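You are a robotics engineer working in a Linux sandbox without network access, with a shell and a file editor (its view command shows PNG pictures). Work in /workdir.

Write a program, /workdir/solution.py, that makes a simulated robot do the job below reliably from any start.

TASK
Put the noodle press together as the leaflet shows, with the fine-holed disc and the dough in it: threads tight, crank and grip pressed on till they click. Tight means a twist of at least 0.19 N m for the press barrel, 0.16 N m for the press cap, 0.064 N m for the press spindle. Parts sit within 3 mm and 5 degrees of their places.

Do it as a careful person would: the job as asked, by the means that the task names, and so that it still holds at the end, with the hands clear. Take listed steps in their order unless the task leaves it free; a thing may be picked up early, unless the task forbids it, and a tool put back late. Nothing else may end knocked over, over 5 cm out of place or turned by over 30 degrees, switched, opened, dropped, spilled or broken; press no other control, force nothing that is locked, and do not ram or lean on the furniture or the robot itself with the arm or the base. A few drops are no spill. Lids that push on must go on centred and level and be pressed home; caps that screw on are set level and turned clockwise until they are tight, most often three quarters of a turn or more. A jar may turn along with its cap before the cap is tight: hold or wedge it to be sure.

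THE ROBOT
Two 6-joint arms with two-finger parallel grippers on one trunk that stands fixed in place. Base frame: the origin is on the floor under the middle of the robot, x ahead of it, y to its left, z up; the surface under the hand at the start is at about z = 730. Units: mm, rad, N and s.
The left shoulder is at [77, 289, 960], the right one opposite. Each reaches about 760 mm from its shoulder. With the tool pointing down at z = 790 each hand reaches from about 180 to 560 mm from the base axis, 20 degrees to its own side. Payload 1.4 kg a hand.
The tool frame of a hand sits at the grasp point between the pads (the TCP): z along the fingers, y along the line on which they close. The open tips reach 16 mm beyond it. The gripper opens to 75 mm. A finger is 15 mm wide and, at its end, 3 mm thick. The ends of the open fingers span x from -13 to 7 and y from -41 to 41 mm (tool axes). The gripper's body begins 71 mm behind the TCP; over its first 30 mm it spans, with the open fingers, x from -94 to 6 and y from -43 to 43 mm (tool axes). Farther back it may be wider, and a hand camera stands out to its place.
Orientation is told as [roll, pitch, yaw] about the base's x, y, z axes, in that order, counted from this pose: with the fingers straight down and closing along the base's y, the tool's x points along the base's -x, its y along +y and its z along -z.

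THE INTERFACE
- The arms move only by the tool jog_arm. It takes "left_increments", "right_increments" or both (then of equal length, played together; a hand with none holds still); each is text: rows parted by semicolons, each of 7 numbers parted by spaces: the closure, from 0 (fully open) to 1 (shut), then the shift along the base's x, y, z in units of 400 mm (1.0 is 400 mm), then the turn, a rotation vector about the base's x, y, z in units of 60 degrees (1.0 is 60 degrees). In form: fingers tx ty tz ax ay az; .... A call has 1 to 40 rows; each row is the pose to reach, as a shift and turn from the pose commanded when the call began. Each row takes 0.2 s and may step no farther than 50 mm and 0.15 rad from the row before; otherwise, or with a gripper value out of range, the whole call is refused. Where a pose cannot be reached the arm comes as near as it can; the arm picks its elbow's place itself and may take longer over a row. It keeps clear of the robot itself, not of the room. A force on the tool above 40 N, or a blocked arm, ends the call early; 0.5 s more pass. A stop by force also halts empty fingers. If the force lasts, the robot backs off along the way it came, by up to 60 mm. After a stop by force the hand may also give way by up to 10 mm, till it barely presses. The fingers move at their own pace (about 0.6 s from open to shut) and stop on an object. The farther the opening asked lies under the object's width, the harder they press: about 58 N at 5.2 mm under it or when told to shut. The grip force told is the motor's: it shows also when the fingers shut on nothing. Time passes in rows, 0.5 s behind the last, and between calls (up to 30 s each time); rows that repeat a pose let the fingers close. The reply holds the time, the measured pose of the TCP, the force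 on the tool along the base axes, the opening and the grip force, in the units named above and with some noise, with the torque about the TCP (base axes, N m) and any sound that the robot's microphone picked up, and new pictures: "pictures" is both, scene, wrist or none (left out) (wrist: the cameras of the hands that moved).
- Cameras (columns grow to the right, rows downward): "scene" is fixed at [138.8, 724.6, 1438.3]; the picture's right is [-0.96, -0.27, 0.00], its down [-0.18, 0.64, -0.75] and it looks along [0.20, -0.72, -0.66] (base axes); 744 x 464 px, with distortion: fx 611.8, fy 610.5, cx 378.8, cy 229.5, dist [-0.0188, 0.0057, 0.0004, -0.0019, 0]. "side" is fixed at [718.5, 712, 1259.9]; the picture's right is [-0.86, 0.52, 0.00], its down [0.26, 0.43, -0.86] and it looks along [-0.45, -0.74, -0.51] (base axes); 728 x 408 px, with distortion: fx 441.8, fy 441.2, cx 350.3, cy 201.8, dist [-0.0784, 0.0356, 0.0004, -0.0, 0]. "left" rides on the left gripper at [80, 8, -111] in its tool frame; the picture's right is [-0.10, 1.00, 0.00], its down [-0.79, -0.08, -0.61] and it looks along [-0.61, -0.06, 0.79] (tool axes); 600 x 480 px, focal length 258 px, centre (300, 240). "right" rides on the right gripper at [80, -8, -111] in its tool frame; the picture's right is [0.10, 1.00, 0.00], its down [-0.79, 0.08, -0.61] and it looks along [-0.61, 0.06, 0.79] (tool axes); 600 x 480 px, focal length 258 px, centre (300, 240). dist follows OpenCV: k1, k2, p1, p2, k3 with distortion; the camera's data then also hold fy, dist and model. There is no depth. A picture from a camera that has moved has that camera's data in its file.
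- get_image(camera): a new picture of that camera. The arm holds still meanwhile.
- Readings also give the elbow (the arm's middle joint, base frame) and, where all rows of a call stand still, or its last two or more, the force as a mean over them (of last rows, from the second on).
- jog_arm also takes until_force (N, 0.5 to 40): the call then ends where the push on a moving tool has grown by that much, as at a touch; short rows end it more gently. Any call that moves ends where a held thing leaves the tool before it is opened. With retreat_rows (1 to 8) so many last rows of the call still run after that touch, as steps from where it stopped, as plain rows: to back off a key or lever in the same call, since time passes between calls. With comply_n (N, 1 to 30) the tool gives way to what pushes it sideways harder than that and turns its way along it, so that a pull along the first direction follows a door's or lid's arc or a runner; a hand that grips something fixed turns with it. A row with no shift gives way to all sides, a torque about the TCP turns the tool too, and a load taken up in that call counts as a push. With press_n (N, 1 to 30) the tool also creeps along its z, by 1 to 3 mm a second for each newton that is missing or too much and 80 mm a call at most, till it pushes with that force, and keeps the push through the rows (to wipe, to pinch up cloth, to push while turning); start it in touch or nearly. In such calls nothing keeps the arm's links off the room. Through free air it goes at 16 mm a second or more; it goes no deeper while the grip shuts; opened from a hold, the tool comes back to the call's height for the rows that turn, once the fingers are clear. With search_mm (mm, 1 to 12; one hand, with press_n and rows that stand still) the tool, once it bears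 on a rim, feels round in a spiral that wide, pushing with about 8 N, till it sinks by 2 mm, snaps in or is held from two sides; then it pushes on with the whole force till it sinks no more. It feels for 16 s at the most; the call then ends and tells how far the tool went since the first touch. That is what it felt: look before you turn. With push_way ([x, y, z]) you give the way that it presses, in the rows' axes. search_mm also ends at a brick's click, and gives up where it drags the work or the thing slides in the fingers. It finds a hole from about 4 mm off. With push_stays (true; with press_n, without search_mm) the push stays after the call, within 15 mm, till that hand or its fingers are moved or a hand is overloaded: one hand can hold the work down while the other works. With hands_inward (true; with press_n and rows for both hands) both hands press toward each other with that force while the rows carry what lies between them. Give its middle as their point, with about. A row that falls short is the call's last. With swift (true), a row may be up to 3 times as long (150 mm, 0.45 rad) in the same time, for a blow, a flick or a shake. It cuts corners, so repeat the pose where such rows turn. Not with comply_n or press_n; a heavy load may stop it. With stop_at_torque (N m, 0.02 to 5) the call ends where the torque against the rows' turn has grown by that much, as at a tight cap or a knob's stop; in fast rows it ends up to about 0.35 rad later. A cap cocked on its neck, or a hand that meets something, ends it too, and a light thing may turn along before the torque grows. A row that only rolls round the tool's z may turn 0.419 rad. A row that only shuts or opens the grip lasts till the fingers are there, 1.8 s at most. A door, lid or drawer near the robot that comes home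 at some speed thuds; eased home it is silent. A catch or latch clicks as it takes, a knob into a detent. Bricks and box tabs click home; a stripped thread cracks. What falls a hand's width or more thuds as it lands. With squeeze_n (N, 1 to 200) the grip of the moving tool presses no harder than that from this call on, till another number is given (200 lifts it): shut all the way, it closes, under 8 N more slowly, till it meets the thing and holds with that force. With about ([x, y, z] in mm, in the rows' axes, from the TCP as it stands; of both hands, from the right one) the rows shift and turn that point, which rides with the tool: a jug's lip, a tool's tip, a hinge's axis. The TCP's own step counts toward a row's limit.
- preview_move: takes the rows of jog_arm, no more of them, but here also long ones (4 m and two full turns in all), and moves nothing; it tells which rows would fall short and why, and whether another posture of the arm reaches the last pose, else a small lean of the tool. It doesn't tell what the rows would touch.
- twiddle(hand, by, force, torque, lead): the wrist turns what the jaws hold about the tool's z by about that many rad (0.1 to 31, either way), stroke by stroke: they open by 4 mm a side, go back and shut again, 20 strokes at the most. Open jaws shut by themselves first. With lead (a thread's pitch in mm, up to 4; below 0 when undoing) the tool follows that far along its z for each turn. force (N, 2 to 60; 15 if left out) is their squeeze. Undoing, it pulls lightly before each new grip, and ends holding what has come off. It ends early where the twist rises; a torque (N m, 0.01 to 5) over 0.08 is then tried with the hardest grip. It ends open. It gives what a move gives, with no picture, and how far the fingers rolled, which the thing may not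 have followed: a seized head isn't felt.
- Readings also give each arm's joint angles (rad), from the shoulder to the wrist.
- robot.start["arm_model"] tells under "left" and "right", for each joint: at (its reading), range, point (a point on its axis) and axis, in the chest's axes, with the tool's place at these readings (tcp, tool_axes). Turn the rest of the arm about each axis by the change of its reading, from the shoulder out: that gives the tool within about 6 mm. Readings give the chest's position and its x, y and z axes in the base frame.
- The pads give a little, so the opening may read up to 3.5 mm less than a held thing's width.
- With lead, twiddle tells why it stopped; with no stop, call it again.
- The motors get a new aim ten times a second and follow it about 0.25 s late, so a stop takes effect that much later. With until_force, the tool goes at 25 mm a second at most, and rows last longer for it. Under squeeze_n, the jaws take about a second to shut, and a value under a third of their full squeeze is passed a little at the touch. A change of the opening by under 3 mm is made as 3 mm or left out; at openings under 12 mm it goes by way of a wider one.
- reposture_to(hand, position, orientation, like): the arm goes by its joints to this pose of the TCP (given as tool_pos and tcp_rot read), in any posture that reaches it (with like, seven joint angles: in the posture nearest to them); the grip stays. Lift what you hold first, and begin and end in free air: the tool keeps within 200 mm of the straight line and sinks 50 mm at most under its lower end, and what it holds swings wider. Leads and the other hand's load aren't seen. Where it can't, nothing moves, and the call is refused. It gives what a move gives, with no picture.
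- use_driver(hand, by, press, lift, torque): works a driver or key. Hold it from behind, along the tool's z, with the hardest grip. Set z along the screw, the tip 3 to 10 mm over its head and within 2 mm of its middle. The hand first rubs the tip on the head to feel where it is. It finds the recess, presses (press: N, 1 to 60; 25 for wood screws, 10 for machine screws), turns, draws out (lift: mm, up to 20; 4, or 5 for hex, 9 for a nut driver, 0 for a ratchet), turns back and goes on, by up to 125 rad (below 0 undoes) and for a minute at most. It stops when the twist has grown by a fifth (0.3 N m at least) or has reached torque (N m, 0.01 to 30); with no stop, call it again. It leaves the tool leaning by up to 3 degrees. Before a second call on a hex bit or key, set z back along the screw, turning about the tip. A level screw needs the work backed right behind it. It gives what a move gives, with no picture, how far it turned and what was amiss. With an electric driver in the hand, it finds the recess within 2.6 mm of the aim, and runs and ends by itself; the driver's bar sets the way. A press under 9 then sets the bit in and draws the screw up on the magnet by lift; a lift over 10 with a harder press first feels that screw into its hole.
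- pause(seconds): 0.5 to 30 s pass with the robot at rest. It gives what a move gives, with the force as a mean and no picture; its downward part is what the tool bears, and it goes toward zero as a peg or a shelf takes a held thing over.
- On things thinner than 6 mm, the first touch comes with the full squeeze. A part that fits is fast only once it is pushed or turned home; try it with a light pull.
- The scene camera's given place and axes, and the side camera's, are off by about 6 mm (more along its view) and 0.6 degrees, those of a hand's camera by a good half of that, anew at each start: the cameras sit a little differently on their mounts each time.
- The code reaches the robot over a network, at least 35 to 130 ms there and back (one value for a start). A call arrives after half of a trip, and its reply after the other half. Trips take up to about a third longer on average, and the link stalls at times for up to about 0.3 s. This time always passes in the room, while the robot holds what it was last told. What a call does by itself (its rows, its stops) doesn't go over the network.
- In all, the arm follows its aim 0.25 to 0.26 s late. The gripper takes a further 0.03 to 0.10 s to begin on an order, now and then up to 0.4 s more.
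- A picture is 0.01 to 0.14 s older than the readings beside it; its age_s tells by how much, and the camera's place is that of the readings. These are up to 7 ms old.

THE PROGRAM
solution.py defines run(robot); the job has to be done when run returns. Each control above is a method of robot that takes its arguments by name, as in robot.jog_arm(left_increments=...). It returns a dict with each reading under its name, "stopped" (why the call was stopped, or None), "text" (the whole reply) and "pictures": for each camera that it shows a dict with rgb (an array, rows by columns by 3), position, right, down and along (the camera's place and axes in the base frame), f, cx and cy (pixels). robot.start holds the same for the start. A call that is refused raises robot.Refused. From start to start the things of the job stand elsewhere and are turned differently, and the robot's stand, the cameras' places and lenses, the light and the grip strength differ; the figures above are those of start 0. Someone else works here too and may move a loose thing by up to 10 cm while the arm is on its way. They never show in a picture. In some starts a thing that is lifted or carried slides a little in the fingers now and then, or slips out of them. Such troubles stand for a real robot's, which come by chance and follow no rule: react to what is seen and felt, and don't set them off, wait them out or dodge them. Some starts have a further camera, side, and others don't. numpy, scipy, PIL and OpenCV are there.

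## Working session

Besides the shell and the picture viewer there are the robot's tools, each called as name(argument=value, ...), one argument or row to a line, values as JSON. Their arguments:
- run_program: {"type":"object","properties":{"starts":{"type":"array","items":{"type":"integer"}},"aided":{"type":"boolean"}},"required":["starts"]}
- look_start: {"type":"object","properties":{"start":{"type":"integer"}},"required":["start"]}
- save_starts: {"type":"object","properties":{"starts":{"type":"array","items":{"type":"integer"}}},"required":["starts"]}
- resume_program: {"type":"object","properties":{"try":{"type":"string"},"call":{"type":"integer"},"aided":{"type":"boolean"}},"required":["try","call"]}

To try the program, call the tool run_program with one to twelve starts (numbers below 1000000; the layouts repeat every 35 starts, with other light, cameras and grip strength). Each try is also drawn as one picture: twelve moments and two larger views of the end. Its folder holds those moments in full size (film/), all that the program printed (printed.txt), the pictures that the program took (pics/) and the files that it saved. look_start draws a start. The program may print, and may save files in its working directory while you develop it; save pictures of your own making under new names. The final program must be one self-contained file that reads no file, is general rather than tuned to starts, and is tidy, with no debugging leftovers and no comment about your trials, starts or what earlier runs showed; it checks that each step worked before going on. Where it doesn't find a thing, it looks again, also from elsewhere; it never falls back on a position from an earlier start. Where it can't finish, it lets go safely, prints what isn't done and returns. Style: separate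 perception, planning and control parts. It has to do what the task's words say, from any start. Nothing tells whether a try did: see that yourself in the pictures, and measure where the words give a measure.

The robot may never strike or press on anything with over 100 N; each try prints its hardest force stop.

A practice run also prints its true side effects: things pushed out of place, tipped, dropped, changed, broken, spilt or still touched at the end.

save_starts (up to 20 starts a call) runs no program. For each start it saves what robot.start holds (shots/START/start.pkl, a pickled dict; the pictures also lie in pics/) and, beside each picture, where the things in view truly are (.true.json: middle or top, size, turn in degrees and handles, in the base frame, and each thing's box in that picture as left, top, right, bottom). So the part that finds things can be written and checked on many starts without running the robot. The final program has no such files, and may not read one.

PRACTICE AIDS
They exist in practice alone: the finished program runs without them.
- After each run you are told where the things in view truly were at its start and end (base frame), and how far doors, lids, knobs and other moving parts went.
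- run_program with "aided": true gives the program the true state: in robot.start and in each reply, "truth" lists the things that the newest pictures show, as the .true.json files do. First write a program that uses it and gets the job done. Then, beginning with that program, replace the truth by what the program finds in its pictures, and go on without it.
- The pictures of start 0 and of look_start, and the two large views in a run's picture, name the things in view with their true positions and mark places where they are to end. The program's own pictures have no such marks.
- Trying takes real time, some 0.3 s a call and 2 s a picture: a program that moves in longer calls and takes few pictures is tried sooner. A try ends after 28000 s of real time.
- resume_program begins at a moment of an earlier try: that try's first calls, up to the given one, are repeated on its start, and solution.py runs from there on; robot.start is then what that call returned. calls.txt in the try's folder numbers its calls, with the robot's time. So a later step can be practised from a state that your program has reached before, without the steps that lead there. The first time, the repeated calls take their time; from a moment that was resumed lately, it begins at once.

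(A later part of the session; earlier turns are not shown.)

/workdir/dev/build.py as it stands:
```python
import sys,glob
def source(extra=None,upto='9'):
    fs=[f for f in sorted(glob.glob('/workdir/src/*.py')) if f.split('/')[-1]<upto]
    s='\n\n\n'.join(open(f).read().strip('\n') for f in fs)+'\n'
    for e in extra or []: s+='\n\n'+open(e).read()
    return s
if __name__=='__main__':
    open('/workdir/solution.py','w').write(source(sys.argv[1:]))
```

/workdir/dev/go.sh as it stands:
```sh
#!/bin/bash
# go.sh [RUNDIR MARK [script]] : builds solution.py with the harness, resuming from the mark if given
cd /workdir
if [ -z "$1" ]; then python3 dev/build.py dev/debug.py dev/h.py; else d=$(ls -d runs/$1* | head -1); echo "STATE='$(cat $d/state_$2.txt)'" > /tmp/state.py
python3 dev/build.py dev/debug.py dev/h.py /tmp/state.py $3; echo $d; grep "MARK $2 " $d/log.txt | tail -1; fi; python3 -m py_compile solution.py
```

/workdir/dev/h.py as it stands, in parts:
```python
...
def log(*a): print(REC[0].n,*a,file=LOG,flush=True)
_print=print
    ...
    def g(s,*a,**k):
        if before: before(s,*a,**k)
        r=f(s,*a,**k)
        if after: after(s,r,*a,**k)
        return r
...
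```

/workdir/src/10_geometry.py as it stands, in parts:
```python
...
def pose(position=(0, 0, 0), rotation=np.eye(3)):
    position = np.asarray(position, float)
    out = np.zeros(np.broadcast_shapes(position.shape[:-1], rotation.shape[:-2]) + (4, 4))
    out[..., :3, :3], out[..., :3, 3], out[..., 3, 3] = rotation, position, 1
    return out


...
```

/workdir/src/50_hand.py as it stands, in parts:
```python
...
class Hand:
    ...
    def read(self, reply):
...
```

run_program(
  starts=[0,1,4,15,19,22],
  aided=true,
)

```text
start 0: the program crashed; ended at 161 s after 85 calls; force stops 0; side effects: none; picture: runs/025_start0/film.png
truly, at the start (base frame, mm): fine-holed disc middle [279.0, 185.0, 753.0], turned -90.0 degrees; dough roll middle [495.0, 226.0, 783.0], turned -161.0 degrees; press piston middle [384.0, 268.0, 754.0], turned 86.0 degrees; press barrel middle [290.0, 0.0, 767.0], turned 54.0 degrees; press cap middle [209.0, -92.0, 757.0], turned 25.0 degrees; press spindle middle [459.0, -360.0, 801.0], turned -90.0 degrees; press crank middle [349.0, -365.0, 764.0], turned -90.0 degrees; wooden crank grip middle [472.0, -31.0, 753.0], turned 129.0 degrees; star disc middle [279.0, 100.0, 753.0], turned -90.0 degrees; blue parts board middle [369.0, -70.0, 753.0], turned -90.0 degrees; press ring middle [409.0, -40.0, 751.0], turned -90.0 degrees; ribbon disc middle [279.0, 270.0, 753.0], turned -90.0 degrees; noodle press leaflet middle [701.0, 155.0, 863.0], turned -88.0 degrees
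truly, at the end (base frame, mm): fine-holed disc middle [302.0, -194.0, 747.0], turned -146.0 degrees; dough roll middle [495.0, 226.0, 783.0], turned -161.0 degrees; press piston middle [384.0, 268.0, 754.0], turned 86.0 degrees; press barrel middle [268.0, 12.0, 767.0], turned 151.0 degrees; press cap middle [209.0, -92.0, 757.0], turned 25.0 degrees; press spindle middle [459.0, -360.0, 801.0], turned -90.0 degrees; press crank middle [349.0, -365.0, 764.0], turned -90.0 degrees; wooden crank grip middle [472.0, -31.0, 753.0], turned 129.0 degrees; press ring middle [325.0, -149.0, 751.0], turned -117.0 degrees; blue parts board middle [369.0, -70.0, 753.0], turned -90.0 degrees; ribbon disc middle [279.0, 270.0, 753.0], turned -90.0 degrees; star disc middle [279.0, 100.0, 753.0], turned -90.0 degrees
Traceback (most recent call last):
  File "solution.py", line 2780, in run
    else: JOB[0]=Job(r); JOB[0].run()
                         ~~~~~~~~~~^^
  File "solution.py", line 2573, in run
    self.carry_on()
    ~~~~~~~~~~~~~^^
  File "solution.py", line 2581, in carry_on
    self.insist(self.steps[0])
    ~~~~~~~~~~~^^^^^^^^^^^^^^^
  File "solution.py", line 2737, in g
    r=f(s,*a,**k)
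  File "solution.py", line 2606, in insist
    return self.do(step)
           ~~~~~~~^^^^^^
  File "solution.py", line 2626, in do
    self.prepare(step)
    ~~~~~~~~~~~~^^^^^^
  File "solution.py", line 2643, in prepare
    self.mover.shift("ring", [self.grasps.stand("ring", where)])
    ~~~~~~~~~~~~~~~~^^^^^^^^^^^^^^^^^^^^^^^^^^^^^^^^^^^^^^^^^^^^
  File "solution.py", line 2189, in shift
    self.set_down(hand, Thing(hand.cargo.origin.shape, transfer.goal), transfer.release)
    ~~~~~~~~~~~~~^^^^^^^^^^^^^^^^^^^^^^^^^^^^^^^^^^^^^^^^^^^^^^^^^^^^^^^^^^^^^^^^^^^^^^^
  File "solution.py", line 2738, in g
    if after: after(s,r,*a,**k)
              ~~~~~^^^^^^^^^^^^
  File "solution.py", line 2752, in <lambda>
    hook(Mover,'set_down',lambda s,h,*a:REC.append(h.cargo.name),lambda s,r,h,g,*a:log('set down',g[:3,3].round()))
                                                                                                  ~^^^^^^
TypeError: 'Thing' object is not subscriptable

start 1: the program crashed; ended at 104 s after 55 calls; force stops 0; side effects: none; picture: runs/025_start1/film.png
truly, at the start (base frame, mm): fine-holed disc middle [279.0, 235.0, 753.0], turned -90.0 degrees; dough roll middle [197.0, 95.0, 783.0], turned -145.0 degrees; press piston middle [399.0, 243.0, 754.0], turned -41.0 degrees; press barrel middle [515.0, -24.0, 767.0], turned 135.0 degrees; press cap middle [284.0, -328.0, 757.0], turned 1.0 degrees; press spindle middle [459.0, -310.0, 801.0], turned -90.0 degrees; press crank middle [349.0, -315.0, 764.0], turned -90.0 degrees; wooden crank grip middle [302.0, -206.0, 753.0], turned 166.0 degrees; star disc middle [279.0, 150.0, 753.0], turned -90.0 degrees; press ring middle [409.0, 10.0, 751.0], turned -90.0 degrees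; blue parts board middle [369.0, -20.0, 753.0], turned -90.0 degrees; ribbon disc middle [279.0, 320.0, 753.0], turned -90.0 degrees; noodle press leaflet middle [707.0, 141.0, 863.0], turned -80.0 degrees
truly, at the end (base frame, mm): fine-holed disc middle [279.0, 235.0, 753.0], turned -90.0 degrees; dough roll middle [197.0, 95.0, 783.0], turned -145.0 degrees; press piston middle [399.0, 243.0, 754.0], turned -41.0 degrees; press barrel middle [492.0, -31.0, 767.0], turned -164.0 degrees; press cap middle [284.0, -328.0, 757.0], turned 1.0 degrees; press spindle middle [459.0, -310.0, 801.0], turned -90.0 degrees; press crank middle [349.0, -315.0, 764.0], turned -90.0 degrees; wooden crank grip middle [302.0, -206.0, 753.0], turned 166.0 degrees; press ring middle [257.0, -73.0, 751.0], turned -105.0 degrees; blue parts board middle [369.0, -20.0, 753.0], turned -90.0 degrees; star disc middle [279.0, 150.0, 753.0], turned -90.0 degrees; ribbon disc middle [279.0, 320.0, 753.0], turned -90.0 degrees
Traceback (most recent call last):
  File "solution.py", line 2780, in run
    else: JOB[0]=Job(r); JOB[0].run()
                         ~~~~~~~~~~^^
  File "solution.py", line 2573, in run
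    self.carry_on()
    ~~~~~~~~~~~~~^^
  File "solution.py", line 2581, in carry_on
    self.insist(self.steps[0])
    ~~~~~~~~~~~^^^^^^^^^^^^^^^
  File "solution.py", line 2737, in g
    r=f(s,*a,**k)
  File "solution.py", line 2606, in insist
    return self.do(step)
           ~~~~~~~^^^^^^
  File "solution.py", line 2626, in do
    self.prepare(step)
    ~~~~~~~~~~~~^^^^^^
  File "solution.py", line 2643, in prepare
    self.mover.shift("ring", [self.grasps.stand("ring", where)])
    ~~~~~~~~~~~~~~~~^^^^^^^^^^^^^^^^^^^^^^^^^^^^^^^^^^^^^^^^^^^^
  File "solution.py", line 2189, in shift
    self.set_down(hand, Thing(hand.cargo.origin.shape, transfer.goal), transfer.release)
    ~~~~~~~~~~~~~^^^^^^^^^^^^^^^^^^^^^^^^^^^^^^^^^^^^^^^^^^^^^^^^^^^^^^^^^^^^^^^^^^^^^^^
  File "solution.py", line 2738, in g
    if after: after(s,r,*a,**k)
              ~~~~~^^^^^^^^^^^^
  File "solution.py", line 2752, in <lambda>
    hook(Mover,'set_down',lambda s,h,*a:REC.append(h.cargo.name),lambda s,r,h,g,*a:log('set down',g[:3,3].round()))
                                                                                                  ~^^^^^^
TypeError: 'Thing' object is not subscriptable

start 4: the program crashed; ended at 154 s after 84 calls; force stops 0; side effects: none; picture: runs/025_start4/film.png
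truly, at the start (base frame, mm): fine-holed disc middle [329.0, 185.0, 753.0], turned -90.0 degrees; dough roll middle [419.0, 231.0, 783.0], turned -126.0 degrees; press piston middle [592.0, 169.0, 754.0], turned -70.0 degrees; press barrel middle [264.0, -178.0, 767.0], turned 66.0 degrees; press cap middle [273.0, -16.0, 757.0], turned -48.0 degrees; press spindle middle [509.0, -360.0, 801.0], turned -90.0 degrees; press crank middle [399.0, -365.0, 764.0], turned -90.0 degrees; wooden crank grip middle [354.0, -446.0, 753.0], turned -133.0 degrees; star disc middle [329.0, 100.0, 753.0], turned -90.0 degrees; ribbon disc middle [329.0, 270.0, 753.0], turned -90.0 degrees; blue parts board middle [419.0, -70.0, 753.0], turned -90.0 degrees; press ring middle [459.0, -40.0, 751.0], turned -90.0 degrees
truly, at the end (base frame, mm): fine-holed disc middle [354.0, -181.0, 747.0], turned -141.0 degrees; dough roll middle [419.0, 231.0, 783.0], turned -126.0 degrees; press piston middle [592.0, 169.0, 754.0], turned -70.0 degrees; press barrel middle [286.0, -183.0, 767.0], turned -12.0 degrees; press cap middle [273.0, -16.0, 757.0], turned -48.0 degrees; press spindle middle [509.0, -360.0, 801.0], turned -90.0 degrees; press crank middle [399.0, -365.0, 764.0], turned -90.0 degrees; wooden crank grip middle [354.0, -446.0, 753.0], turned -133.0 degrees; press ring middle [364.0, -131.0, 751.0], turned -103.0 degrees; blue parts board middle [419.0, -70.0, 753.0], turned -90.0 degrees; ribbon disc middle [329.0, 270.0, 753.0], turned -90.0 degrees; star disc middle [329.0, 100.0, 753.0], turned -90.0 degrees
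Traceback (most recent call last):
  File "solution.py", line 2780, in run
    else: JOB[0]=Job(r); JOB[0].run()
                         ~~~~~~~~~~^^
  File "solution.py", line 2573, in run
    self.carry_on()
    ~~~~~~~~~~~~~^^
  File "solution.py", line 2581, in carry_on
    self.insist(self.steps[0])
    ~~~~~~~~~~~^^^^^^^^^^^^^^^
  File "solution.py", line 2737, in g
    r=f(s,*a,**k)
  File "solution.py", line 2606, in insist
    return self.do(step)
           ~~~~~~~^^^^^^
  File "solution.py", line 2626, in do
    self.prepare(step)
    ~~~~~~~~~~~~^^^^^^
  File "solution.py", line 2643, in prepare
    self.mover.shift("ring", [self.grasps.stand("ring", where)])
    ~~~~~~~~~~~~~~~~^^^^^^^^^^^^^^^^^^^^^^^^^^^^^^^^^^^^^^^^^^^^
  File "solution.py", line 2189, in shift
    self.set_down(hand, Thing(hand.cargo.origin.shape, transfer.goal), transfer.release)
    ~~~~~~~~~~~~~^^^^^^^^^^^^^^^^^^^^^^^^^^^^^^^^^^^^^^^^^^^^^^^^^^^^^^^^^^^^^^^^^^^^^^^
  File "solution.py", line 2738, in g
    if after: after(s,r,*a,**k)
              ~~~~~^^^^^^^^^^^^
  File "solution.py", line 2752, in <lambda>
    hook(Mover,'set_down',lambda s,h,*a:REC.append(h.cargo.name),lambda s,r,h,g,*a:log('set down',g[:3,3].round()))
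                                                                                                  ~^^^^^^
TypeError: 'Thing' object is not subscriptable

start 15: the program crashed; ended at 107 s after 55 calls; force stops 0; side effects: none; picture: runs/025_start15/film.png
truly, at the start (base frame, mm): fine-holed disc middle [329.0, 135.0, 753.0], turned -90.0 degrees; dough roll middle [532.0, -13.0, 783.0], turned 140.0 degrees; press piston middle [464.0, 267.0, 754.0], turned -90.0 degrees; press barrel middle [374.0, -500.0, 767.0], turned 136.0 degrees; press cap middle [302.0, -70.0, 757.0], turned 145.0 degrees; press spindle middle [509.0, -410.0, 801.0], turned -90.0 degrees; press crank middle [399.0, -415.0, 764.0], turned -90.0 degrees; wooden crank grip middle [270.0, 10.0, 753.0], turned -51.0 degrees; star disc middle [329.0, 50.0, 753.0], turned -90.0 degrees; blue parts board middle [419.0, -120.0, 753.0], turned -90.0 degrees; press ring middle [459.0, -90.0, 751.0], turned -90.0 degrees; ribbon disc middle [329.0, 220.0, 753.0], turned -90.0 degrees
truly, at the end (base frame, mm): fine-holed disc middle [329.0, 135.0, 753.0], turned -90.0 degrees; dough roll middle [532.0, -13.0, 783.0], turned 140.0 degrees; press piston middle [464.0, 267.0, 754.0], turned -90.0 degrees; press barrel middle [369.0, -489.0, 767.0], turned 113.0 degrees; press cap middle [302.0, -70.0, 757.0], turned 145.0 degrees; press spindle middle [509.0, -410.0, 801.0], turned -90.0 degrees; press crank middle [399.0, -415.0, 764.0], turned -90.0 degrees; wooden crank grip middle [270.0, 10.0, 753.0], turned -51.0 degrees; press ring middle [329.0, -155.0, 751.0], turned -118.0 degrees; blue parts board middle [419.0, -120.0, 753.0], turned -90.0 degrees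; star disc middle [329.0, 50.0, 753.0], turned -90.0 degrees; ribbon disc middle [329.0, 220.0, 753.0], turned -90.0 degrees
Traceback (most recent call last):
  File "solution.py", line 2780, in run
    else: JOB[0]=Job(r); JOB[0].run()
                         ~~~~~~~~~~^^
  File "solution.py", line 2573, in run
    self.carry_on()
    ~~~~~~~~~~~~~^^
  File "solution.py", line 2581, in carry_on
    self.insist(self.steps[0])
    ~~~~~~~~~~~^^^^^^^^^^^^^^^
  File "solution.py", line 2737, in g
    r=f(s,*a,**k)
  File "solution.py", line 2606, in insist
    return self.do(step)
           ~~~~~~~^^^^^^
  File "solution.py", line 2626, in do
    self.prepare(step)
    ~~~~~~~~~~~~^^^^^^
  File "solution.py", line 2643, in prepare
    self.mover.shift("ring", [self.grasps.stand("ring", where)])
    ~~~~~~~~~~~~~~~~^^^^^^^^^^^^^^^^^^^^^^^^^^^^^^^^^^^^^^^^^^^^
  File "solution.py", line 2189, in shift
    self.set_down(hand, Thing(hand.cargo.origin.shape, transfer.goal), transfer.release)
    ~~~~~~~~~~~~~^^^^^^^^^^^^^^^^^^^^^^^^^^^^^^^^^^^^^^^^^^^^^^^^^^^^^^^^^^^^^^^^^^^^^^^
  File "solution.py", line 2738, in g
    if after: after(s,r,*a,**k)
              ~~~~~^^^^^^^^^^^^
  File "solution.py", line 2752, in <lambda>
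    hook(Mover,'set_down',lambda s,h,*a:REC.append(h.cargo.name),lambda s,r,h,g,*a:log('set down',g[:3,3].round()))
                                                                                                  ~^^^^^^
TypeError: 'Thing' object is not subscriptable

start 19: the program crashed; ended at 111 s after 55 calls; force stops 0; side effects: none; picture: runs/025_start19/film.png
truly, at the start (base frame, mm): fine-holed disc middle [329.0, 235.0, 753.0], turned -90.0 degrees; dough roll middle [380.0, -69.0, 783.0], turned -10.0 degrees; press piston middle [484.0, 313.0, 754.0], turned -61.0 degrees; press barrel middle [495.0, -220.0, 767.0], turned 74.0 degrees; press cap middle [366.0, 2.0, 757.0], turned -89.0 degrees; press spindle middle [509.0, -310.0, 801.0], turned -90.0 degrees; press crank middle [399.0, -315.0, 764.0], turned -90.0 degrees; wooden crank grip middle [562.0, -389.0, 753.0], turned -106.0 degrees; star disc middle [329.0, 150.0, 753.0], turned -90.0 degrees; ribbon disc middle [329.0, 320.0, 753.0], turned -90.0 degrees; press ring middle [459.0, 10.0, 751.0], turned -90.0 degrees; blue parts board middle [419.0, -20.0, 753.0], turned -90.0 degrees
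truly, at the end (base frame, mm): fine-holed disc middle [329.0, 235.0, 753.0], turned -90.0 degrees; dough roll middle [380.0, -69.0, 783.0], turned -10.0 degrees; press piston middle [484.0, 313.0, 754.0], turned -61.0 degrees; press barrel middle [478.0, -202.0, 767.0], turned 135.0 degrees; press cap middle [366.0, 2.0, 757.0], turned -89.0 degrees; press spindle middle [509.0, -310.0, 801.0], turned -90.0 degrees; press crank middle [399.0, -315.0, 764.0], turned -90.0 degrees; wooden crank grip middle [562.0, -389.0, 753.0], turned -107.0 degrees; press ring middle [279.0, -55.0, 751.0], turned -91.0 degrees; blue parts board middle [419.0, -20.0, 753.0], turned -90.0 degrees; ribbon disc middle [329.0, 320.0, 753.0], turned -90.0 degrees; star disc middle [329.0, 150.0, 753.0], turned -90.0 degrees
Traceback (most recent call last):
  File "solution.py", line 2780, in run
    else: JOB[0]=Job(r); JOB[0].run()
                         ~~~~~~~~~~^^
  File "solution.py", line 2573, in run
    self.carry_on()
    ~~~~~~~~~~~~~^^
  File "solution.py", line 2581, in carry_on
    self.insist(self.steps[0])
    ~~~~~~~~~~~^^^^^^^^^^^^^^^
  File "solution.py", line 2737, in g
    r=f(s,*a,**k)
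  File "solution.py", line 2606, in insist
    return self.do(step)
           ~~~~~~~^^^^^^
  File "solution.py", line 2626, in do
    self.prepare(step)
    ~~~~~~~~~~~~^^^^^^
  File "solution.py", line 2643, in prepare
    self.mover.shift("ring", [self.grasps.stand("ring", where)])
    ~~~~~~~~~~~~~~~~^^^^^^^^^^^^^^^^^^^^^^^^^^^^^^^^^^^^^^^^^^^^
  File "solution.py", line 2189, in shift
    self.set_down(hand, Thing(hand.cargo.origin.shape, transfer.goal), transfer.release)
    ~~~~~~~~~~~~~^^^^^^^^^^^^^^^^^^^^^^^^^^^^^^^^^^^^^^^^^^^^^^^^^^^^^^^^^^^^^^^^^^^^^^^
  File "solution.py", line 2738, in g
    if after: after(s,r,*a,**k)
              ~~~~~^^^^^^^^^^^^
  File "solution.py", line 2752, in <lambda>
    hook(Mover,'set_down',lambda s,h,*a:REC.append(h.cargo.name),lambda s,r,h,g,*a:log('set down',g[:3,3].round()))
                                                                                                  ~^^^^^^
TypeError: 'Thing' object is not subscriptable

start 22: the program crashed; ended at 110 s after 55 calls; force stops 0; side effects: none; picture: runs/025_start22/film.png
truly, at the start (base frame, mm): fine-holed disc middle [379.0, 235.0, 753.0], turned -90.0 degrees; dough roll middle [620.0, 172.0, 783.0], turned 95.0 degrees; press piston middle [308.0, 95.0, 754.0], turned 73.0 degrees; press barrel middle [597.0, 87.0, 767.0], turned 128.0 degrees; press cap middle [556.0, -175.0, 757.0], turned -125.0 degrees; press spindle middle [559.0, -310.0, 801.0], turned -90.0 degrees; press crank middle [449.0, -315.0, 764.0], turned -90.0 degrees; wooden crank grip middle [452.0, -198.0, 753.0], turned -33.0 degrees; star disc middle [379.0, 150.0, 753.0], turned -90.0 degrees; blue parts board middle [469.0, -20.0, 753.0], turned -90.0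 degrees; press ring middle [509.0, 10.0, 751.0], turned -90.0 degrees; ribbon disc middle [379.0, 320.0, 753.0], turned -90.0 degrees; dish brush middle [-100.0, -698.0, 930.0], turned 180.0 degrees
truly, at the end (base frame, mm): fine-holed disc middle [379.0, 235.0, 753.0], turned -90.0 degrees; dough roll middle [620.0, 172.0, 783.0], turned 95.0 degrees; press piston middle [308.0, 95.0, 754.0], turned 73.0 degrees; press barrel middle [575.0, 76.0, 767.0], turned -153.0 degrees; press cap middle [556.0, -175.0, 757.0], turned -125.0 degrees; press spindle middle [559.0, -310.0, 801.0], turned -90.0 degrees; press crank middle [449.0, -315.0, 764.0], turned -90.0 degrees; wooden crank grip middle [452.0, -198.0, 753.0], turned -33.0 degrees; press ring middle [343.0, -139.0, 751.0], turned -107.0 degrees; blue parts board middle [469.0, -20.0, 753.0], turned -90.0 degrees; ribbon disc middle [379.0, 320.0, 753.0], turned -90.0 degrees; star disc middle [379.0, 150.0, 753.0], turned -90.0 degrees
Traceback (most recent call last):
  File "solution.py", line 2780, in run
    else: JOB[0]=Job(r); JOB[0].run()
                         ~~~~~~~~~~^^
  File "solution.py", line 2573, in run
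    self.carry_on()
    ~~~~~~~~~~~~~^^
  File "solution.py", line 2581, in carry_on
    self.insist(self.steps[0])
    ~~~~~~~~~~~^^^^^^^^^^^^^^^
  File "solution.py", line 2737, in g
    r=f(s,*a,**k)
  File "solution.py", line 2606, in insist
    return self.do(step)
           ~~~~~~~^^^^^^
  File "solution.py", line 2626, in do
    self.prepare(step)
    ~~~~~~~~~~~~^^^^^^
  File "solution.py", line 2643, in prepare
    self.mover.shift("ring", [self.grasps.stand("ring", where)])
    ~~~~~~~~~~~~~~~~^^^^^^^^^^^^^^^^^^^^^^^^^^^^^^^^^^^^^^^^^^^^
  File "solution.py", line 2189, in shift
    self.set_down(hand, Thing(hand.cargo.origin.shape, transfer.goal), transfer.release)
    ~~~~~~~~~~~~~^^^^^^^^^^^^^^^^^^^^^^^^^^^^^^^^^^^^^^^^^^^^^^^^^^^^^^^^^^^^^^^^^^^^^^^
  File "solution.py", line 2738, in g
    if after: after(s,r,*a,**k)
              ~~~~~^^^^^^^^^^^^
  File "solution.py", line 2752, in <lambda>
    hook(Mover,'set_down',lambda s,h,*a:REC.append(h.cargo.name),lambda s,r,h,g,*a:log('set down',g[:3,3].round()))
                                                                                                  ~^^^^^^
TypeError: 'Thing' object is not subscriptable
```

```bash
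cd /workdir; cat dev/h.py; cat dev/debug.py; cat src/60_mover.py
```

```text
# harness for the whole job: logging, fit pictures, marks (pickled Job) ; STATE resumes
import io
NAMES={'ring':'press ring','disc':'fine-holed disc','barrel':'press barrel','dough':'dough roll','piston':'press piston','cap':'press cap','spindle':'press spindle','crank':'press crank','grip':'wooden crank grip'}
rad=np.radians; REC=[None]; FITS=[]; JOB=[None]; LOG=open('log.txt','w'); T0=time.time()
def log(*a): print(REC[0].n,*a,file=LOG,flush=True)
_print=print
def print(*a,**k):
    _print(*a,**k)
    if 'file' not in k: _print(REC[0].n,'PRINT',*a,file=LOG,flush=True)
def shape_name(sh): return next((k for k,v in SHAPES.items() if v.solids[0].__dict__.get('table',v.solids[0]) is sh.solids[0].__dict__.get('table',sh.solids[0]) or k=='crank' and len(sh.holes)),'x')
def tr(*ns): return '; '.join('%s %s y%s t%s %s'%((n,)+tuple(REC[0].truth[NAMES[n]][k] for k in('centre','yaw','tilt','foot_top_z'))) for n in ns if NAMES[n] in REC[0].truth).replace('.0','')
def extra(r): return [l[:150] for l in r['text'].split('\n') if not any(l.startswith(k) for k in('t:','left_','right_','chest','left joints','right joints','stops so'))]
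def st(H): return '%s pos %s F %s T %s w %s gf %s %s'%(H.side,H.pose[:3,3].round(1),H.force,H.torque,H.opening,H.reply[H.side+'_gripper_force'],extra(H.reply))
_fit=fit_shapes; QUIET=[0]
def fit_shapes(bs,shots,reaches=(7,3,2),screens=(),shakes=None):
    pre=[(b.pose,b.spread,b.pivot,b.step) for b in bs]
    cams=_fit(bs,shots,reaches,screens,shakes)
    if QUIET[0]: return cams
    n=REC[0].n; label='_'.join(shape_name(b.shape) for b in bs)
    cv2.imwrite('v%03d_%s.jpg'%(n,label),np.hstack([overlay(x,bs,c,screens) for x,c in zip(shots,cams)]))
    FITS.append(dumps(dict(n=n,label=label,shots=[dict(pack(x),free=np.packbits(x.free),frame=np.packbits(x.frame)) for x in shots],cams=cams,bs=bs,pre=pre,screens=screens,reaches=reaches,shakes=shakes,truth=dict(REC[0].truth))))
    for b in bs: log('   fit',shape_name(b.shape),b.step[:3].round(1),np.degrees(b.step[3:]).round(1),'m %.2f s %.2f'%(b.match,b.seen))
    return cams
def hook(cls,name,before=None,after=None):
    f=getattr(cls,name)
    def g(s,*a,**k):
        if before: before(s,*a,**k)
        r=f(s,*a,**k)
        if after: after(s,r,*a,**k)
        return r
    setattr(cls,name,g)
def mark(name):
    j=JOB[0]; j.room.calibration.shots=[]; j.room.calibration.finger_pixels={}
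    for h in j.mover.hands.values(): h.reply={k:v for k,v in h.reply.items() if k not in('pictures','truth','arm_model')}
    open('state_%s.txt'%name,'w').write(base64.b64encode(dumps((REC[0].n,j))).decode()); log('MARK',name,'t %.0f wall %.0f'%(max(h.reply['t'] for h in j.mover.hands.values()),time.time()-T0))
def _stock(s,r,shots,names):
    QUIET[0]=0; log('stock missing',r,{n:(t.middle.round().astype(int).tolist(),round(float(t.score),2)) for n,t in s.room.things.items() if hasattr(t,'score')})
hook(Scout,'take_stock',lambda *a:QUIET.__setitem__(0,1),_stock)
hook(GraspPlanner,'transfers',None,lambda s,T,name,*a:log('plan',name,[(t.side,int(round(np.degrees(t.hold.tilt))),t.hold.width,t.goal[:3,3].round().astype(int).tolist(),round(t.goal[2,2])) for t in T]))
hook(SitePlanner,'site',None,lambda s,r,*a:log('site',r[0][:2,3].round(),'%.0f'%np.degrees(heading(r[0][:3,0])),r[1]))
hook(SitePlanner,'stroke',None,lambda s,r,h,c,o:None)
hook(Mover,'pick',None,lambda s,h,name,t:log('picked',st(h),tr(name)))
hook(Mover,'set_down',lambda s,h,*a:REC.append(h.cargo.name),lambda s,r,h,g,*a:log('set down',g[:3,3].round()))
hook(Fitter,'_offset',None,lambda s,o,step,h,*a,**k:log('  off',o[:3,3].round(1),np.degrees(turn_vector(o[:3,:3])).round(1),'F',h.force,tr(step.name,*{'disc':['ring'],'barrel':['ring'],'crank':['spindle'],'spindle':['cap'],'grip':['crank']}.get(step.name,['barrel']))))
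hook(Fitter,'_enter',lambda s,step,*a:mark(step.name+'_over'),lambda s,r,step,h,*a:log('enter',r,st(h)))
hook(Hand,'swing',None,lambda s,r,c,a,*x,**k:log('  swing %.1f'%a,st(s)))
hook(Hand,'push',None,lambda s,r,a,f,p:log('  push %.0f'%-f[2],st(s)))
hook(Fitter,'_follow_part',None,lambda s,r,step,part,h:log('  part',part.pose[:3,3].round(1),tr(step.name,'ring')))
hook(Fitter,'screw',lambda s,step:mark(step.name+'_on'))
hook(Fitter,'inspect',None,lambda s,o,step:log('inspect',step.name,None if o is None else (o[:3,3].round(1),np.degrees(turn_vector(o[:3,:3])).round(1),'yaw %.1f'%np.degrees(heading((s.ring.pose@s.places[step.name])[:3,0]))),tr(step.name,'ring')))
hook(Job,'insist',lambda s,step:mark(step.name))
def _truth_yaw(s,o,step):
    if step.name=='spindle' and o is not None and TRUE_YAW:
        yaw=rad(REC[0].truth['press spindle']['yaw'])+JOB[0].room.calibration.board[2]-heading(s.ring.pose[:3,0]); s.note('spindle',upright(s.places['spindle'][:3,3],yaw))
TRUE_YAW=True; MOST_TROUBLES=4; TROUBLES=[0]
hook(Fitter,'inspect',None,_truth_yaw)
hook(Fitter,'_send_home',lambda s,step,*a:mark(step.name+'_in'))
hook(Fitter,'sweep_in',None,lambda s,r:log('swept',tr('disc','ring')))
class Enough(Exception): pass
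def _count(s,step):
    TROUBLES[0]+=1
    if TROUBLES[0]>MOST_TROUBLES: raise Enough
hook(Job,'recover',_count)
def run(robot):
    REC[0]=r=Rec(robot)
    try:
        if 'STATE' in globals():
            r.n,JOB[0]=loads(base64.b64decode(STATE)); JOB[0].refusal=robot.Refused
            try: (globals().get('script') or Job.carry_on)(JOB[0])
            except Trouble as e: print('Gave up',e)
        else: JOB[0]=Job(r); JOB[0].run()
    except Enough: log('ENOUGH')
    except Exception:
        import traceback; log(traceback.format_exc()); raise
    finally: r.save(); pickle.dump(FITS,open('fits.pkl','wb')); log('END wall %.0f'%(time.time()-T0))
import pickle,time,os,base64,zlib
np.set_printoptions(precision=2,suppress=True,linewidth=200)
class Rec:
    """logs calls; texts go to texts.txt"""
    def __init__(s,robot):
        s.r=robot; s.start=robot.start; s.Refused=robot.Refused; s.n=0; s.log=[]; s.truth={}; s.f=open('texts.txt','w'); s.keep('start',{},s.start); s.pic=0
    def keep(s,name,kw,r):
        d={k:v for k,v in r.items() if k!='pictures'}; d['call']=name; d['kw']=kw; s.log.append(d)
        for t in r.get('truth') or []: s.truth[t['name']]=t
        s.f.write('--- %d %s %s\n%s\n'%(s.n,name,{k:(v if 'incr' not in k else '%d rows, last %s'%(v.count(';')+1,v.split(';')[-1])) for k,v in kw.items()},r.get('text'))); s.f.flush()
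    def __getattr__(s,name):
        def call(**kw):
            s.n+=1
            t0=time.time(); r=getattr(s.r,name)(**kw); s.f.write('wall %.1f\n'%(time.time()-t0)); s.keep(name,kw,r); return r
        return call
    def save(s): pickle.dump(s.log,open('log.pkl','wb'))
def crop(s,P,half=45,size=400,rot=True):
    c=s.project(np.array([P],float))[0]; h=half*s.focal/max(30,(np.array(P)-s.camera[:3,3])@s.camera[:3,2]); k=size/2/h
    M=np.array([[k,0,size/2-k*c[0]],[0,k,size/2-k*c[1]]])
    if rot: M=np.array([[-1,0,size],[0,-1,size]])@np.vstack([M,[0,0,1]])
    return cv2.warpAffine(s.rgb[:,:,::-1].copy(),M,(size,size),flags=cv2.INTER_CUBIC),M
def overlay(s,bs,cam=None,screens=(),size=400,half=None):
    cam=s.camera if cam is None else cam
    C=np.vstack([place(b.pose,b.shape.corners[b.shape.corners[:,0]<(70 if len(bs)>1 else 999)]) for b in bs]); P=(C.min(0)+C.max(0))/2
    im,M=crop(s,P,half or np.linalg.norm(C-P,axis=1).max()*1.1+8,size)
    for b in bs:
        t=EdgeTrace(b,s,cam,list(screens)+[(o.shape,o.pose) for o in bs if o is not b])
        for p,o in zip(t.pixels@M[:,:2].T+M[:,2],t.outline):
            cv2.circle(im,(int(p[0]*16),int(p[1]*16)),14,(0,255,0) if o else (255,0,255),-1,cv2.LINE_AA,4)
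    return im
def pack(s):
    d={k:v for k,v in s.__dict__.items() if k not in('tones','slopes','free','frame','materials')}; d['rgb']=cv2.imencode('.png',s.rgb)[1]; return d
def unpack(d):
    s=Shot.__new__(Shot); s.__dict__.update(d); s.rgb=cv2.imdecode(d['rgb'],1); s.mask_hand(inverse(s.tool)@s.camera); return s
import io
def _named():
    d={('cls',k):v for k,v in globals().items() if isinstance(v,type) and v.__module__==Shape.__module__}
    d.update({('shape',k):v for k,v in SHAPES.items()}); d.update({('table',k,i):s.table for k,v in SHAPES.items() for i,s in enumerate(v.solids) if hasattr(s,'table')})
    d.update({('step',s.name):s for s in STEPS}); d.update({('rest',k,i):r for k,v in LOOKS.items() for i,r in enumerate(v[1])}); return d
def dumps(o):
    ids={id(v):k for k,v in _named().items()}; f=io.BytesIO()
    class P(pickle.Pickler):
        def persistent_id(s,x): return repr(ids[id(x)]) if id(x) in ids else 'robot' if isinstance(x,Rec) else 'none' if isinstance(x,type) and issubclass(x,Exception) else None
    P(f).dump(o); return zlib.compress(f.getvalue(),1)
def loads(b):
    d={repr(k):v for k,v in _named().items()}
    class U(pickle.Unpickler):
        def persistent_load(s,k): return globals().get('REC',[None])[0] if k=='robot' else d.get(k)
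    return U(io.BytesIO(zlib.decompress(b))).load()
# =============================================================================
# Control: moving through the room, taking parts up and setting them down
# =============================================================================

class Trouble(Exception):
    """Something did not go as planned."""


@dataclass
class Cargo(Thing):
    """A part in a hand (its pose is in the tool's frame), the grasp by which it was taken, and how it lay."""

    name: str
    grasp: np.ndarray
    origin: Thing


class Mover:
    """Moves the hands through the room, and parts with them."""

    def __init__(self, robot, calibration, room, planner):
        self.room, self.planner = room, planner
        self.hands = {side: Hand(robot, side, calibration) for side in SIDES}

    @staticmethod
    def check(hand):
        """Raises Trouble if the hand's last move did not come to its end."""
        stopped = hand.reply["stopped"] or ("out of reach" if "out of reach" in hand.reply["text"] else None)
        if stopped and "left the tool" in stopped:
            hand.cargo = None
        if stopped:
            raise Trouble("the %s hand was stopped (%s)" % (hand.side, stopped))

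    def move(self, hand, tool, speed, **options):
        """Takes the hand straight to a pose nearby."""
        path = hand.line(tool, speed)
        if hand.chain.room(path).min() < 0:
            raise Trouble("the %s hand cannot go straight on" % hand.side)
        hand.follow(path, **options)
        self.check(hand)

    def way_to(self, hand, tool, opening=None):
        """Joint angles on a free way to a pose, or None; an empty hand is to take the opening meanwhile."""
        self.room.postures = {side: each.posture for side, each in self.hands.items()}
        if opening is not None:
            self.room.postures[hand.side].opening = max(opening, hand.opening)
        return self.room.route(hand.side, hand.chain.ik(tool))

    def travel(self, hand, tool, opening=None, path=None):
        """Takes the hand to a pose on a free way."""
        path = self.way_to(hand, tool, opening) if path is None else path
        if path is None:
            raise Trouble("there is no free way for the %s hand" % hand.side)
        hand.follow(path, None if opening is None else 1 - opening / FULL_OPENING)
        self.check(hand)

    def draw_off(self, hand, tool):
        """Takes the hand straight toward a pose, as far as the arm can go."""
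        path = hand.line(tool, 8)
        path = path[np.cumprod(hand.chain.room(path) > 0.04) > 0]
        if len(path) and hand.follow(path)["stopped"]:
            self.check(hand)

    def park(self, *sides):
        for side in sides:
            hand = self.hands[side]
            tool = hand.chain.fk(self.planner.parked[side].q)
            if gap(hand.pose, tool)[0] > 20:
                self.travel(hand, tool)

    def approach(self, hand, name, part, hold, grasp):
        """Brings the open hand round a part, after a last look at it."""
        thing = self.room.things[name]
        expected = thing.pose
        self.travel(hand, withdrawn(expected @ grasp, self.planner.STAND_OFF), hold.jaws)
        belief = refit(thing, [hand.shot()])
        if belief.match < 0.5 or np.linalg.norm(Thing(thing.shape, belief.pose).middle - thing.middle) > 16:
            raise Trouble("the %s is not where it was" % name)
        thing.pose = belief.pose
        tool = (unspun(thing.pose, expected) if part.round else thing.pose) @ grasp
        self.move(hand, withdrawn(tool, 22), 15)
        hand.hold = hold
        self.move(hand, shifted(tool, -hold.dig * Z), 6, touch=hold.dig > 0)

    def grip(self, hand, name, part, hold, grasp):
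        self.approach(hand, name, part, hold, grasp)
        hand.set_jaws(0, part.squeeze, 6)
        if not -4.4 - part.give < hand.opening - hold.width < 2:
            raise Trouble("the jaws closed to %.0f mm on the %s" % (hand.opening, name))

    def pick(self, name, transfer):
        hand, part, things = self.hands[transfer.side], PARTS[name], self.room.things
        self.grip(hand, name, part, transfer.hold, transfer.grasp)
        seen = things[name].pose
        held, shape = inverse(hand.pose) @ seen, SHAPES[name]
        held[1, 3] -= (held @ transfer.grasp)[1, 3]
        if part.give:
            shape = shape.squashed(held[1, :3], (hand.opening + 0.5) / transfer.hold.width)
        hand.cargo = Cargo(shape, held, name, transfer.grasp, things.pop(name))
        rest = getattr(hand.cargo.origin, "rest", None)
        if rest and rest.support:
            things[name + "'s support"] = Thing(SHAPES[rest.support], seen @ pose(-rest.height * Z))
        self.move(hand, shifted(hand.pose, part.rise * Z), 8)
        self.look_in_hand(hand)
        return hand

    @staticmethod
    def look_in_hand(hand):
        """Finds how the cargo sits in the fingers."""
        belief, shots = held_belief(hand.pose, hand.cargo, 3.0), [hand.shot()]
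        scan_shape(belief, shots, slide_steps(7.5))
        fit_shapes([belief], shots, (5, 3, 2))
        hand.cargo.pose = inverse(hand.pose) @ belief.pose

    def let_go(self, hand, opening=None):
        """Opens the hand and draws it away."""
        hand.set_jaws(opening or hand.hold.jaws)
        hand.hold = hand.cargo = None
        self.draw_off(hand, withdrawn(hand.pose, self.planner.STAND_OFF))

    def set_down(self, hand, thing, release):
        """Sets the hand's cargo down to lie as thing; release is the tool's pose there if nothing has slid."""
        cargo = hand.cargo
        self.travel(hand, shifted(release @ inverse(cargo.pose @ cargo.grasp), PARTS[cargo.name].rise * Z))
        self.look_in_hand(hand)
        self.move(hand, shifted(release @ inverse(cargo.pose @ cargo.grasp), -3 * Z), 5, touch=True)
        self.room.things[cargo.name] = thing
        self.let_go(hand)

    def fetch(self, name, ends):
        """Takes a part up so that it can go to one of the end stands, if need be after setting it down anew."""
        for _ in range(5):
            transfers = self.planner.transfers(name, ends) or self.planner.transfers(name, ends, tuple(self.room.things))
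            if not transfers:
                raise Trouble("no hand can bring the %s to its place" % name)
            self.park(other_side(transfers[0].side))
            hand = self.pick(name, transfers[0])
            if len(transfers) == 1:
                return hand, transfers[0]
            self.set_down(hand, Thing(SHAPES[name], transfers[0].goal), transfers[0].release)
        raise Trouble("the %s does not come to lie well" % name)

    def shift(self, name, ends):
        """Moves a part to one of the end stands."""
        hand, transfer = self.fetch(name, ends)
        self.set_down(hand, Thing(hand.cargo.origin.shape, transfer.goal), transfer.release)

    def put_back(self, hand):
        """Lifts the cargo clear of everything and lays it where it was taken from."""
        cargo, things = hand.cargo, self.room.things
        points = place(hand.pose @ cargo.pose, cargo.shape.corners)
        lifts = [lift for lift in (15, 40, 65) if all(self.room.from_thing(thing, points + lift * Z, 0.0) > 8 for thing in things.values())]
        self.draw_off(hand, shifted(hand.pose, min(lifts, default=65) * Z))
        self.set_down(hand, cargo.origin, cargo.origin.pose @ cargo.grasp)
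        if getattr(cargo.origin, "rest", None) and cargo.origin.rest.support:
            del things[cargo.name + "'s support"]

    def free_hands(self):
        """Lets go of what the hands grip, puts back what they carry, and parks them."""
        for hand in sorted(self.hands.values(), key=lambda hand: hand.cargo is not None):
            hand.relax()
            try:
                if hand.cargo:
                    self.put_back(hand)
                else:
                    if hand.hold:
                        self.let_go(hand)
                    self.park(hand.side)
            except Trouble as trouble:
                print("While freeing the hands: %s." % trouble)
            if hand.hold:
                self.let_go(hand)
        try:
            self.park(*SIDES)
        except Trouble:
            self.park(*SIDES[::-1])
```

```bash
cd /workdir; python3 - <<'E'
s=open('dev/h.py').read()
s=s.replace("log('set down',g[:3,3].round())","log('set down',g.pose[:3,3].round())").replace("lambda s,h,*a:REC.append(h.cargo.name),","None,")
s=s.replace("log(traceback.format_exc()); raise","log(traceback.format_exc()); _print('CRASH',traceback.format_exc().splitlines()[-1])")
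open('dev/h.py','w').write(s)
E
dev/go.sh; cat dev/lg.sh; W=170 dev/lg.sh 025_start0 0 90 | head -60
```

```text
#!/bin/bash
# lg.sh RUN from to [all] : log lines between call numbers
d=/workdir/runs/$1; [ -d $d ] || d=$(ls -d /workdir/runs/$1* | head -1)
awk -v a=${2:-0} -v b=${3:-99999} '($1+0>=a && $1+0<=b) || $1!~/^[0-9]+$/' $d/log.txt | grep -v "push -0" | { if [ -z "$4" ]; then grep -v "   fit "; else cat; fi; } | sed -E 's/  +/ /g; s/\[ /[/g; s/, /,/g; s/the commanded pose is now the measured one//; s/ \[\]//' | cut -c1-${W:-190}
43 stock missing {'spare disc 0': ([276,269,747],1.65),'spare disc 2': ([275,98,749],1.59),'disc': ([276,183,747],1.64),'grip': ([468,-34,753],1.7),'dough': ([495,223,779
43 MARK disc t 55 wall 67
43 site [296. -195.] 62
43 plan disc [('right',20,49,[404,-93,769],1)]
50 picked right pos [273.7 179.7 787.3] F [0.3 -0.6 -1.7] T [0.09 -0.01 0.02] w 47.2 gf 15.9 disc [279,178,777] y-91 t1 [775,779]
55 off [2.5 0.5 24.9] [0.6 -3.5 -118.9] F [2.2 1.4 -1.1] disc [408,-88,787] y-119 t4 [783,790]; ring [409,-40,751] y-90 t0 [742,761]
59 off [-1. -0.8 8.8] [0.1 -0.7 -119.2] F [2.4 1. 1.3] disc [409,-92,771] y-119 t1 [769,773]; ring [409,-40,751] y-90 t0 [742,761]
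63 off [0.5 -0.2 6.8] [-0.1 -0. -118.9] F [0.8 0.2 0.8] disc [409,-90,769] y-119 t1 [768,771]; ring [409,-40,751] y-90 t0 [742,761]
63 MARK disc_over t 113 wall 190
63 enter True right pos [404. -89.8 782.7] F [0.8 0.2 0.8] T [-0.03 0.06 0.02] w 47.2 gf 16.8
64 MARK disc_in t 118 wall 194
72 inspect disc (array([-0.4,0.8,0.5]),array([0.3,-2. ,-4.2]),'yaw 84.9') disc [408,-90,747] y-119 t0 [746,748]; ring [409,-40,751] y-90 t0 [742,761]
72 MARK barrel t 138 wall 207
72 plan ring [('right',10,61,[296,-195,742],1)]
80 picked right pos [395.1 -98.6 785.3] F [0. -0.1 -2.9] T [-0.05 -0.04 -0.02] w 61.0 gf 57.8 ring [404,-43,776] y-90 t2 [764,787]
85 Traceback (most recent call last):
 File "solution.py",line 2780,in run
 else: JOB[0]=Job(r); JOB[0].run()
 ~~~~~~~~~~^^
 File "solution.py",line 2573,in run
 self.carry_on()
 ~~~~~~~~~~~~~^^
 File "solution.py",line 2581,in carry_on
 self.insist(self.steps[0])
 ~~~~~~~~~~~^^^^^^^^^^^^^^^
 File "solution.py",line 2737,in g
 r=f(s,*a,**k)
 File "solution.py",line 2606,in insist
 return self.do(step)
 ~~~~~~~^^^^^^
 File "solution.py",line 2626,in do
 self.prepare(step)
 ~~~~~~~~~~~~^^^^^^
 File "solution.py",line 2643,in prepare
 self.mover.shift("ring",[self.grasps.stand("ring",where)])
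 ~~~~~~~~~~~~~~~~^^^^^^^^^^^^^^^^^^^^^^^^^^^^^^^^^^^^^^^^^^^^
 File "solution.py",line 2189,in shift
 self.set_down(hand,Thing(hand.cargo.origin.shape,transfer.goal),transfer.release)
 ~~~~~~~~~~~~~^^^^^^^^^^^^^^^^^^^^^^^^^^^^^^^^^^^^^^^^^^^^^^^^^^^^^^^^^^^^^^^^^^^^^^^
 File "solution.py",line 2738,in g
 if after: after(s,r,*a,**k)
 ~~~~~^^^^^^^^^^^^
 File "solution.py",line 2752,in <lambda>
 hook(Mover,'set_down',lambda s,h,*a:REC.append(h.cargo.name),lambda s,r,h,g,*a:log('set down',g[:3,3].round()))
 ~^^^^^^
TypeError: 'Thing' object is not subscriptable

85 END wall 229
```

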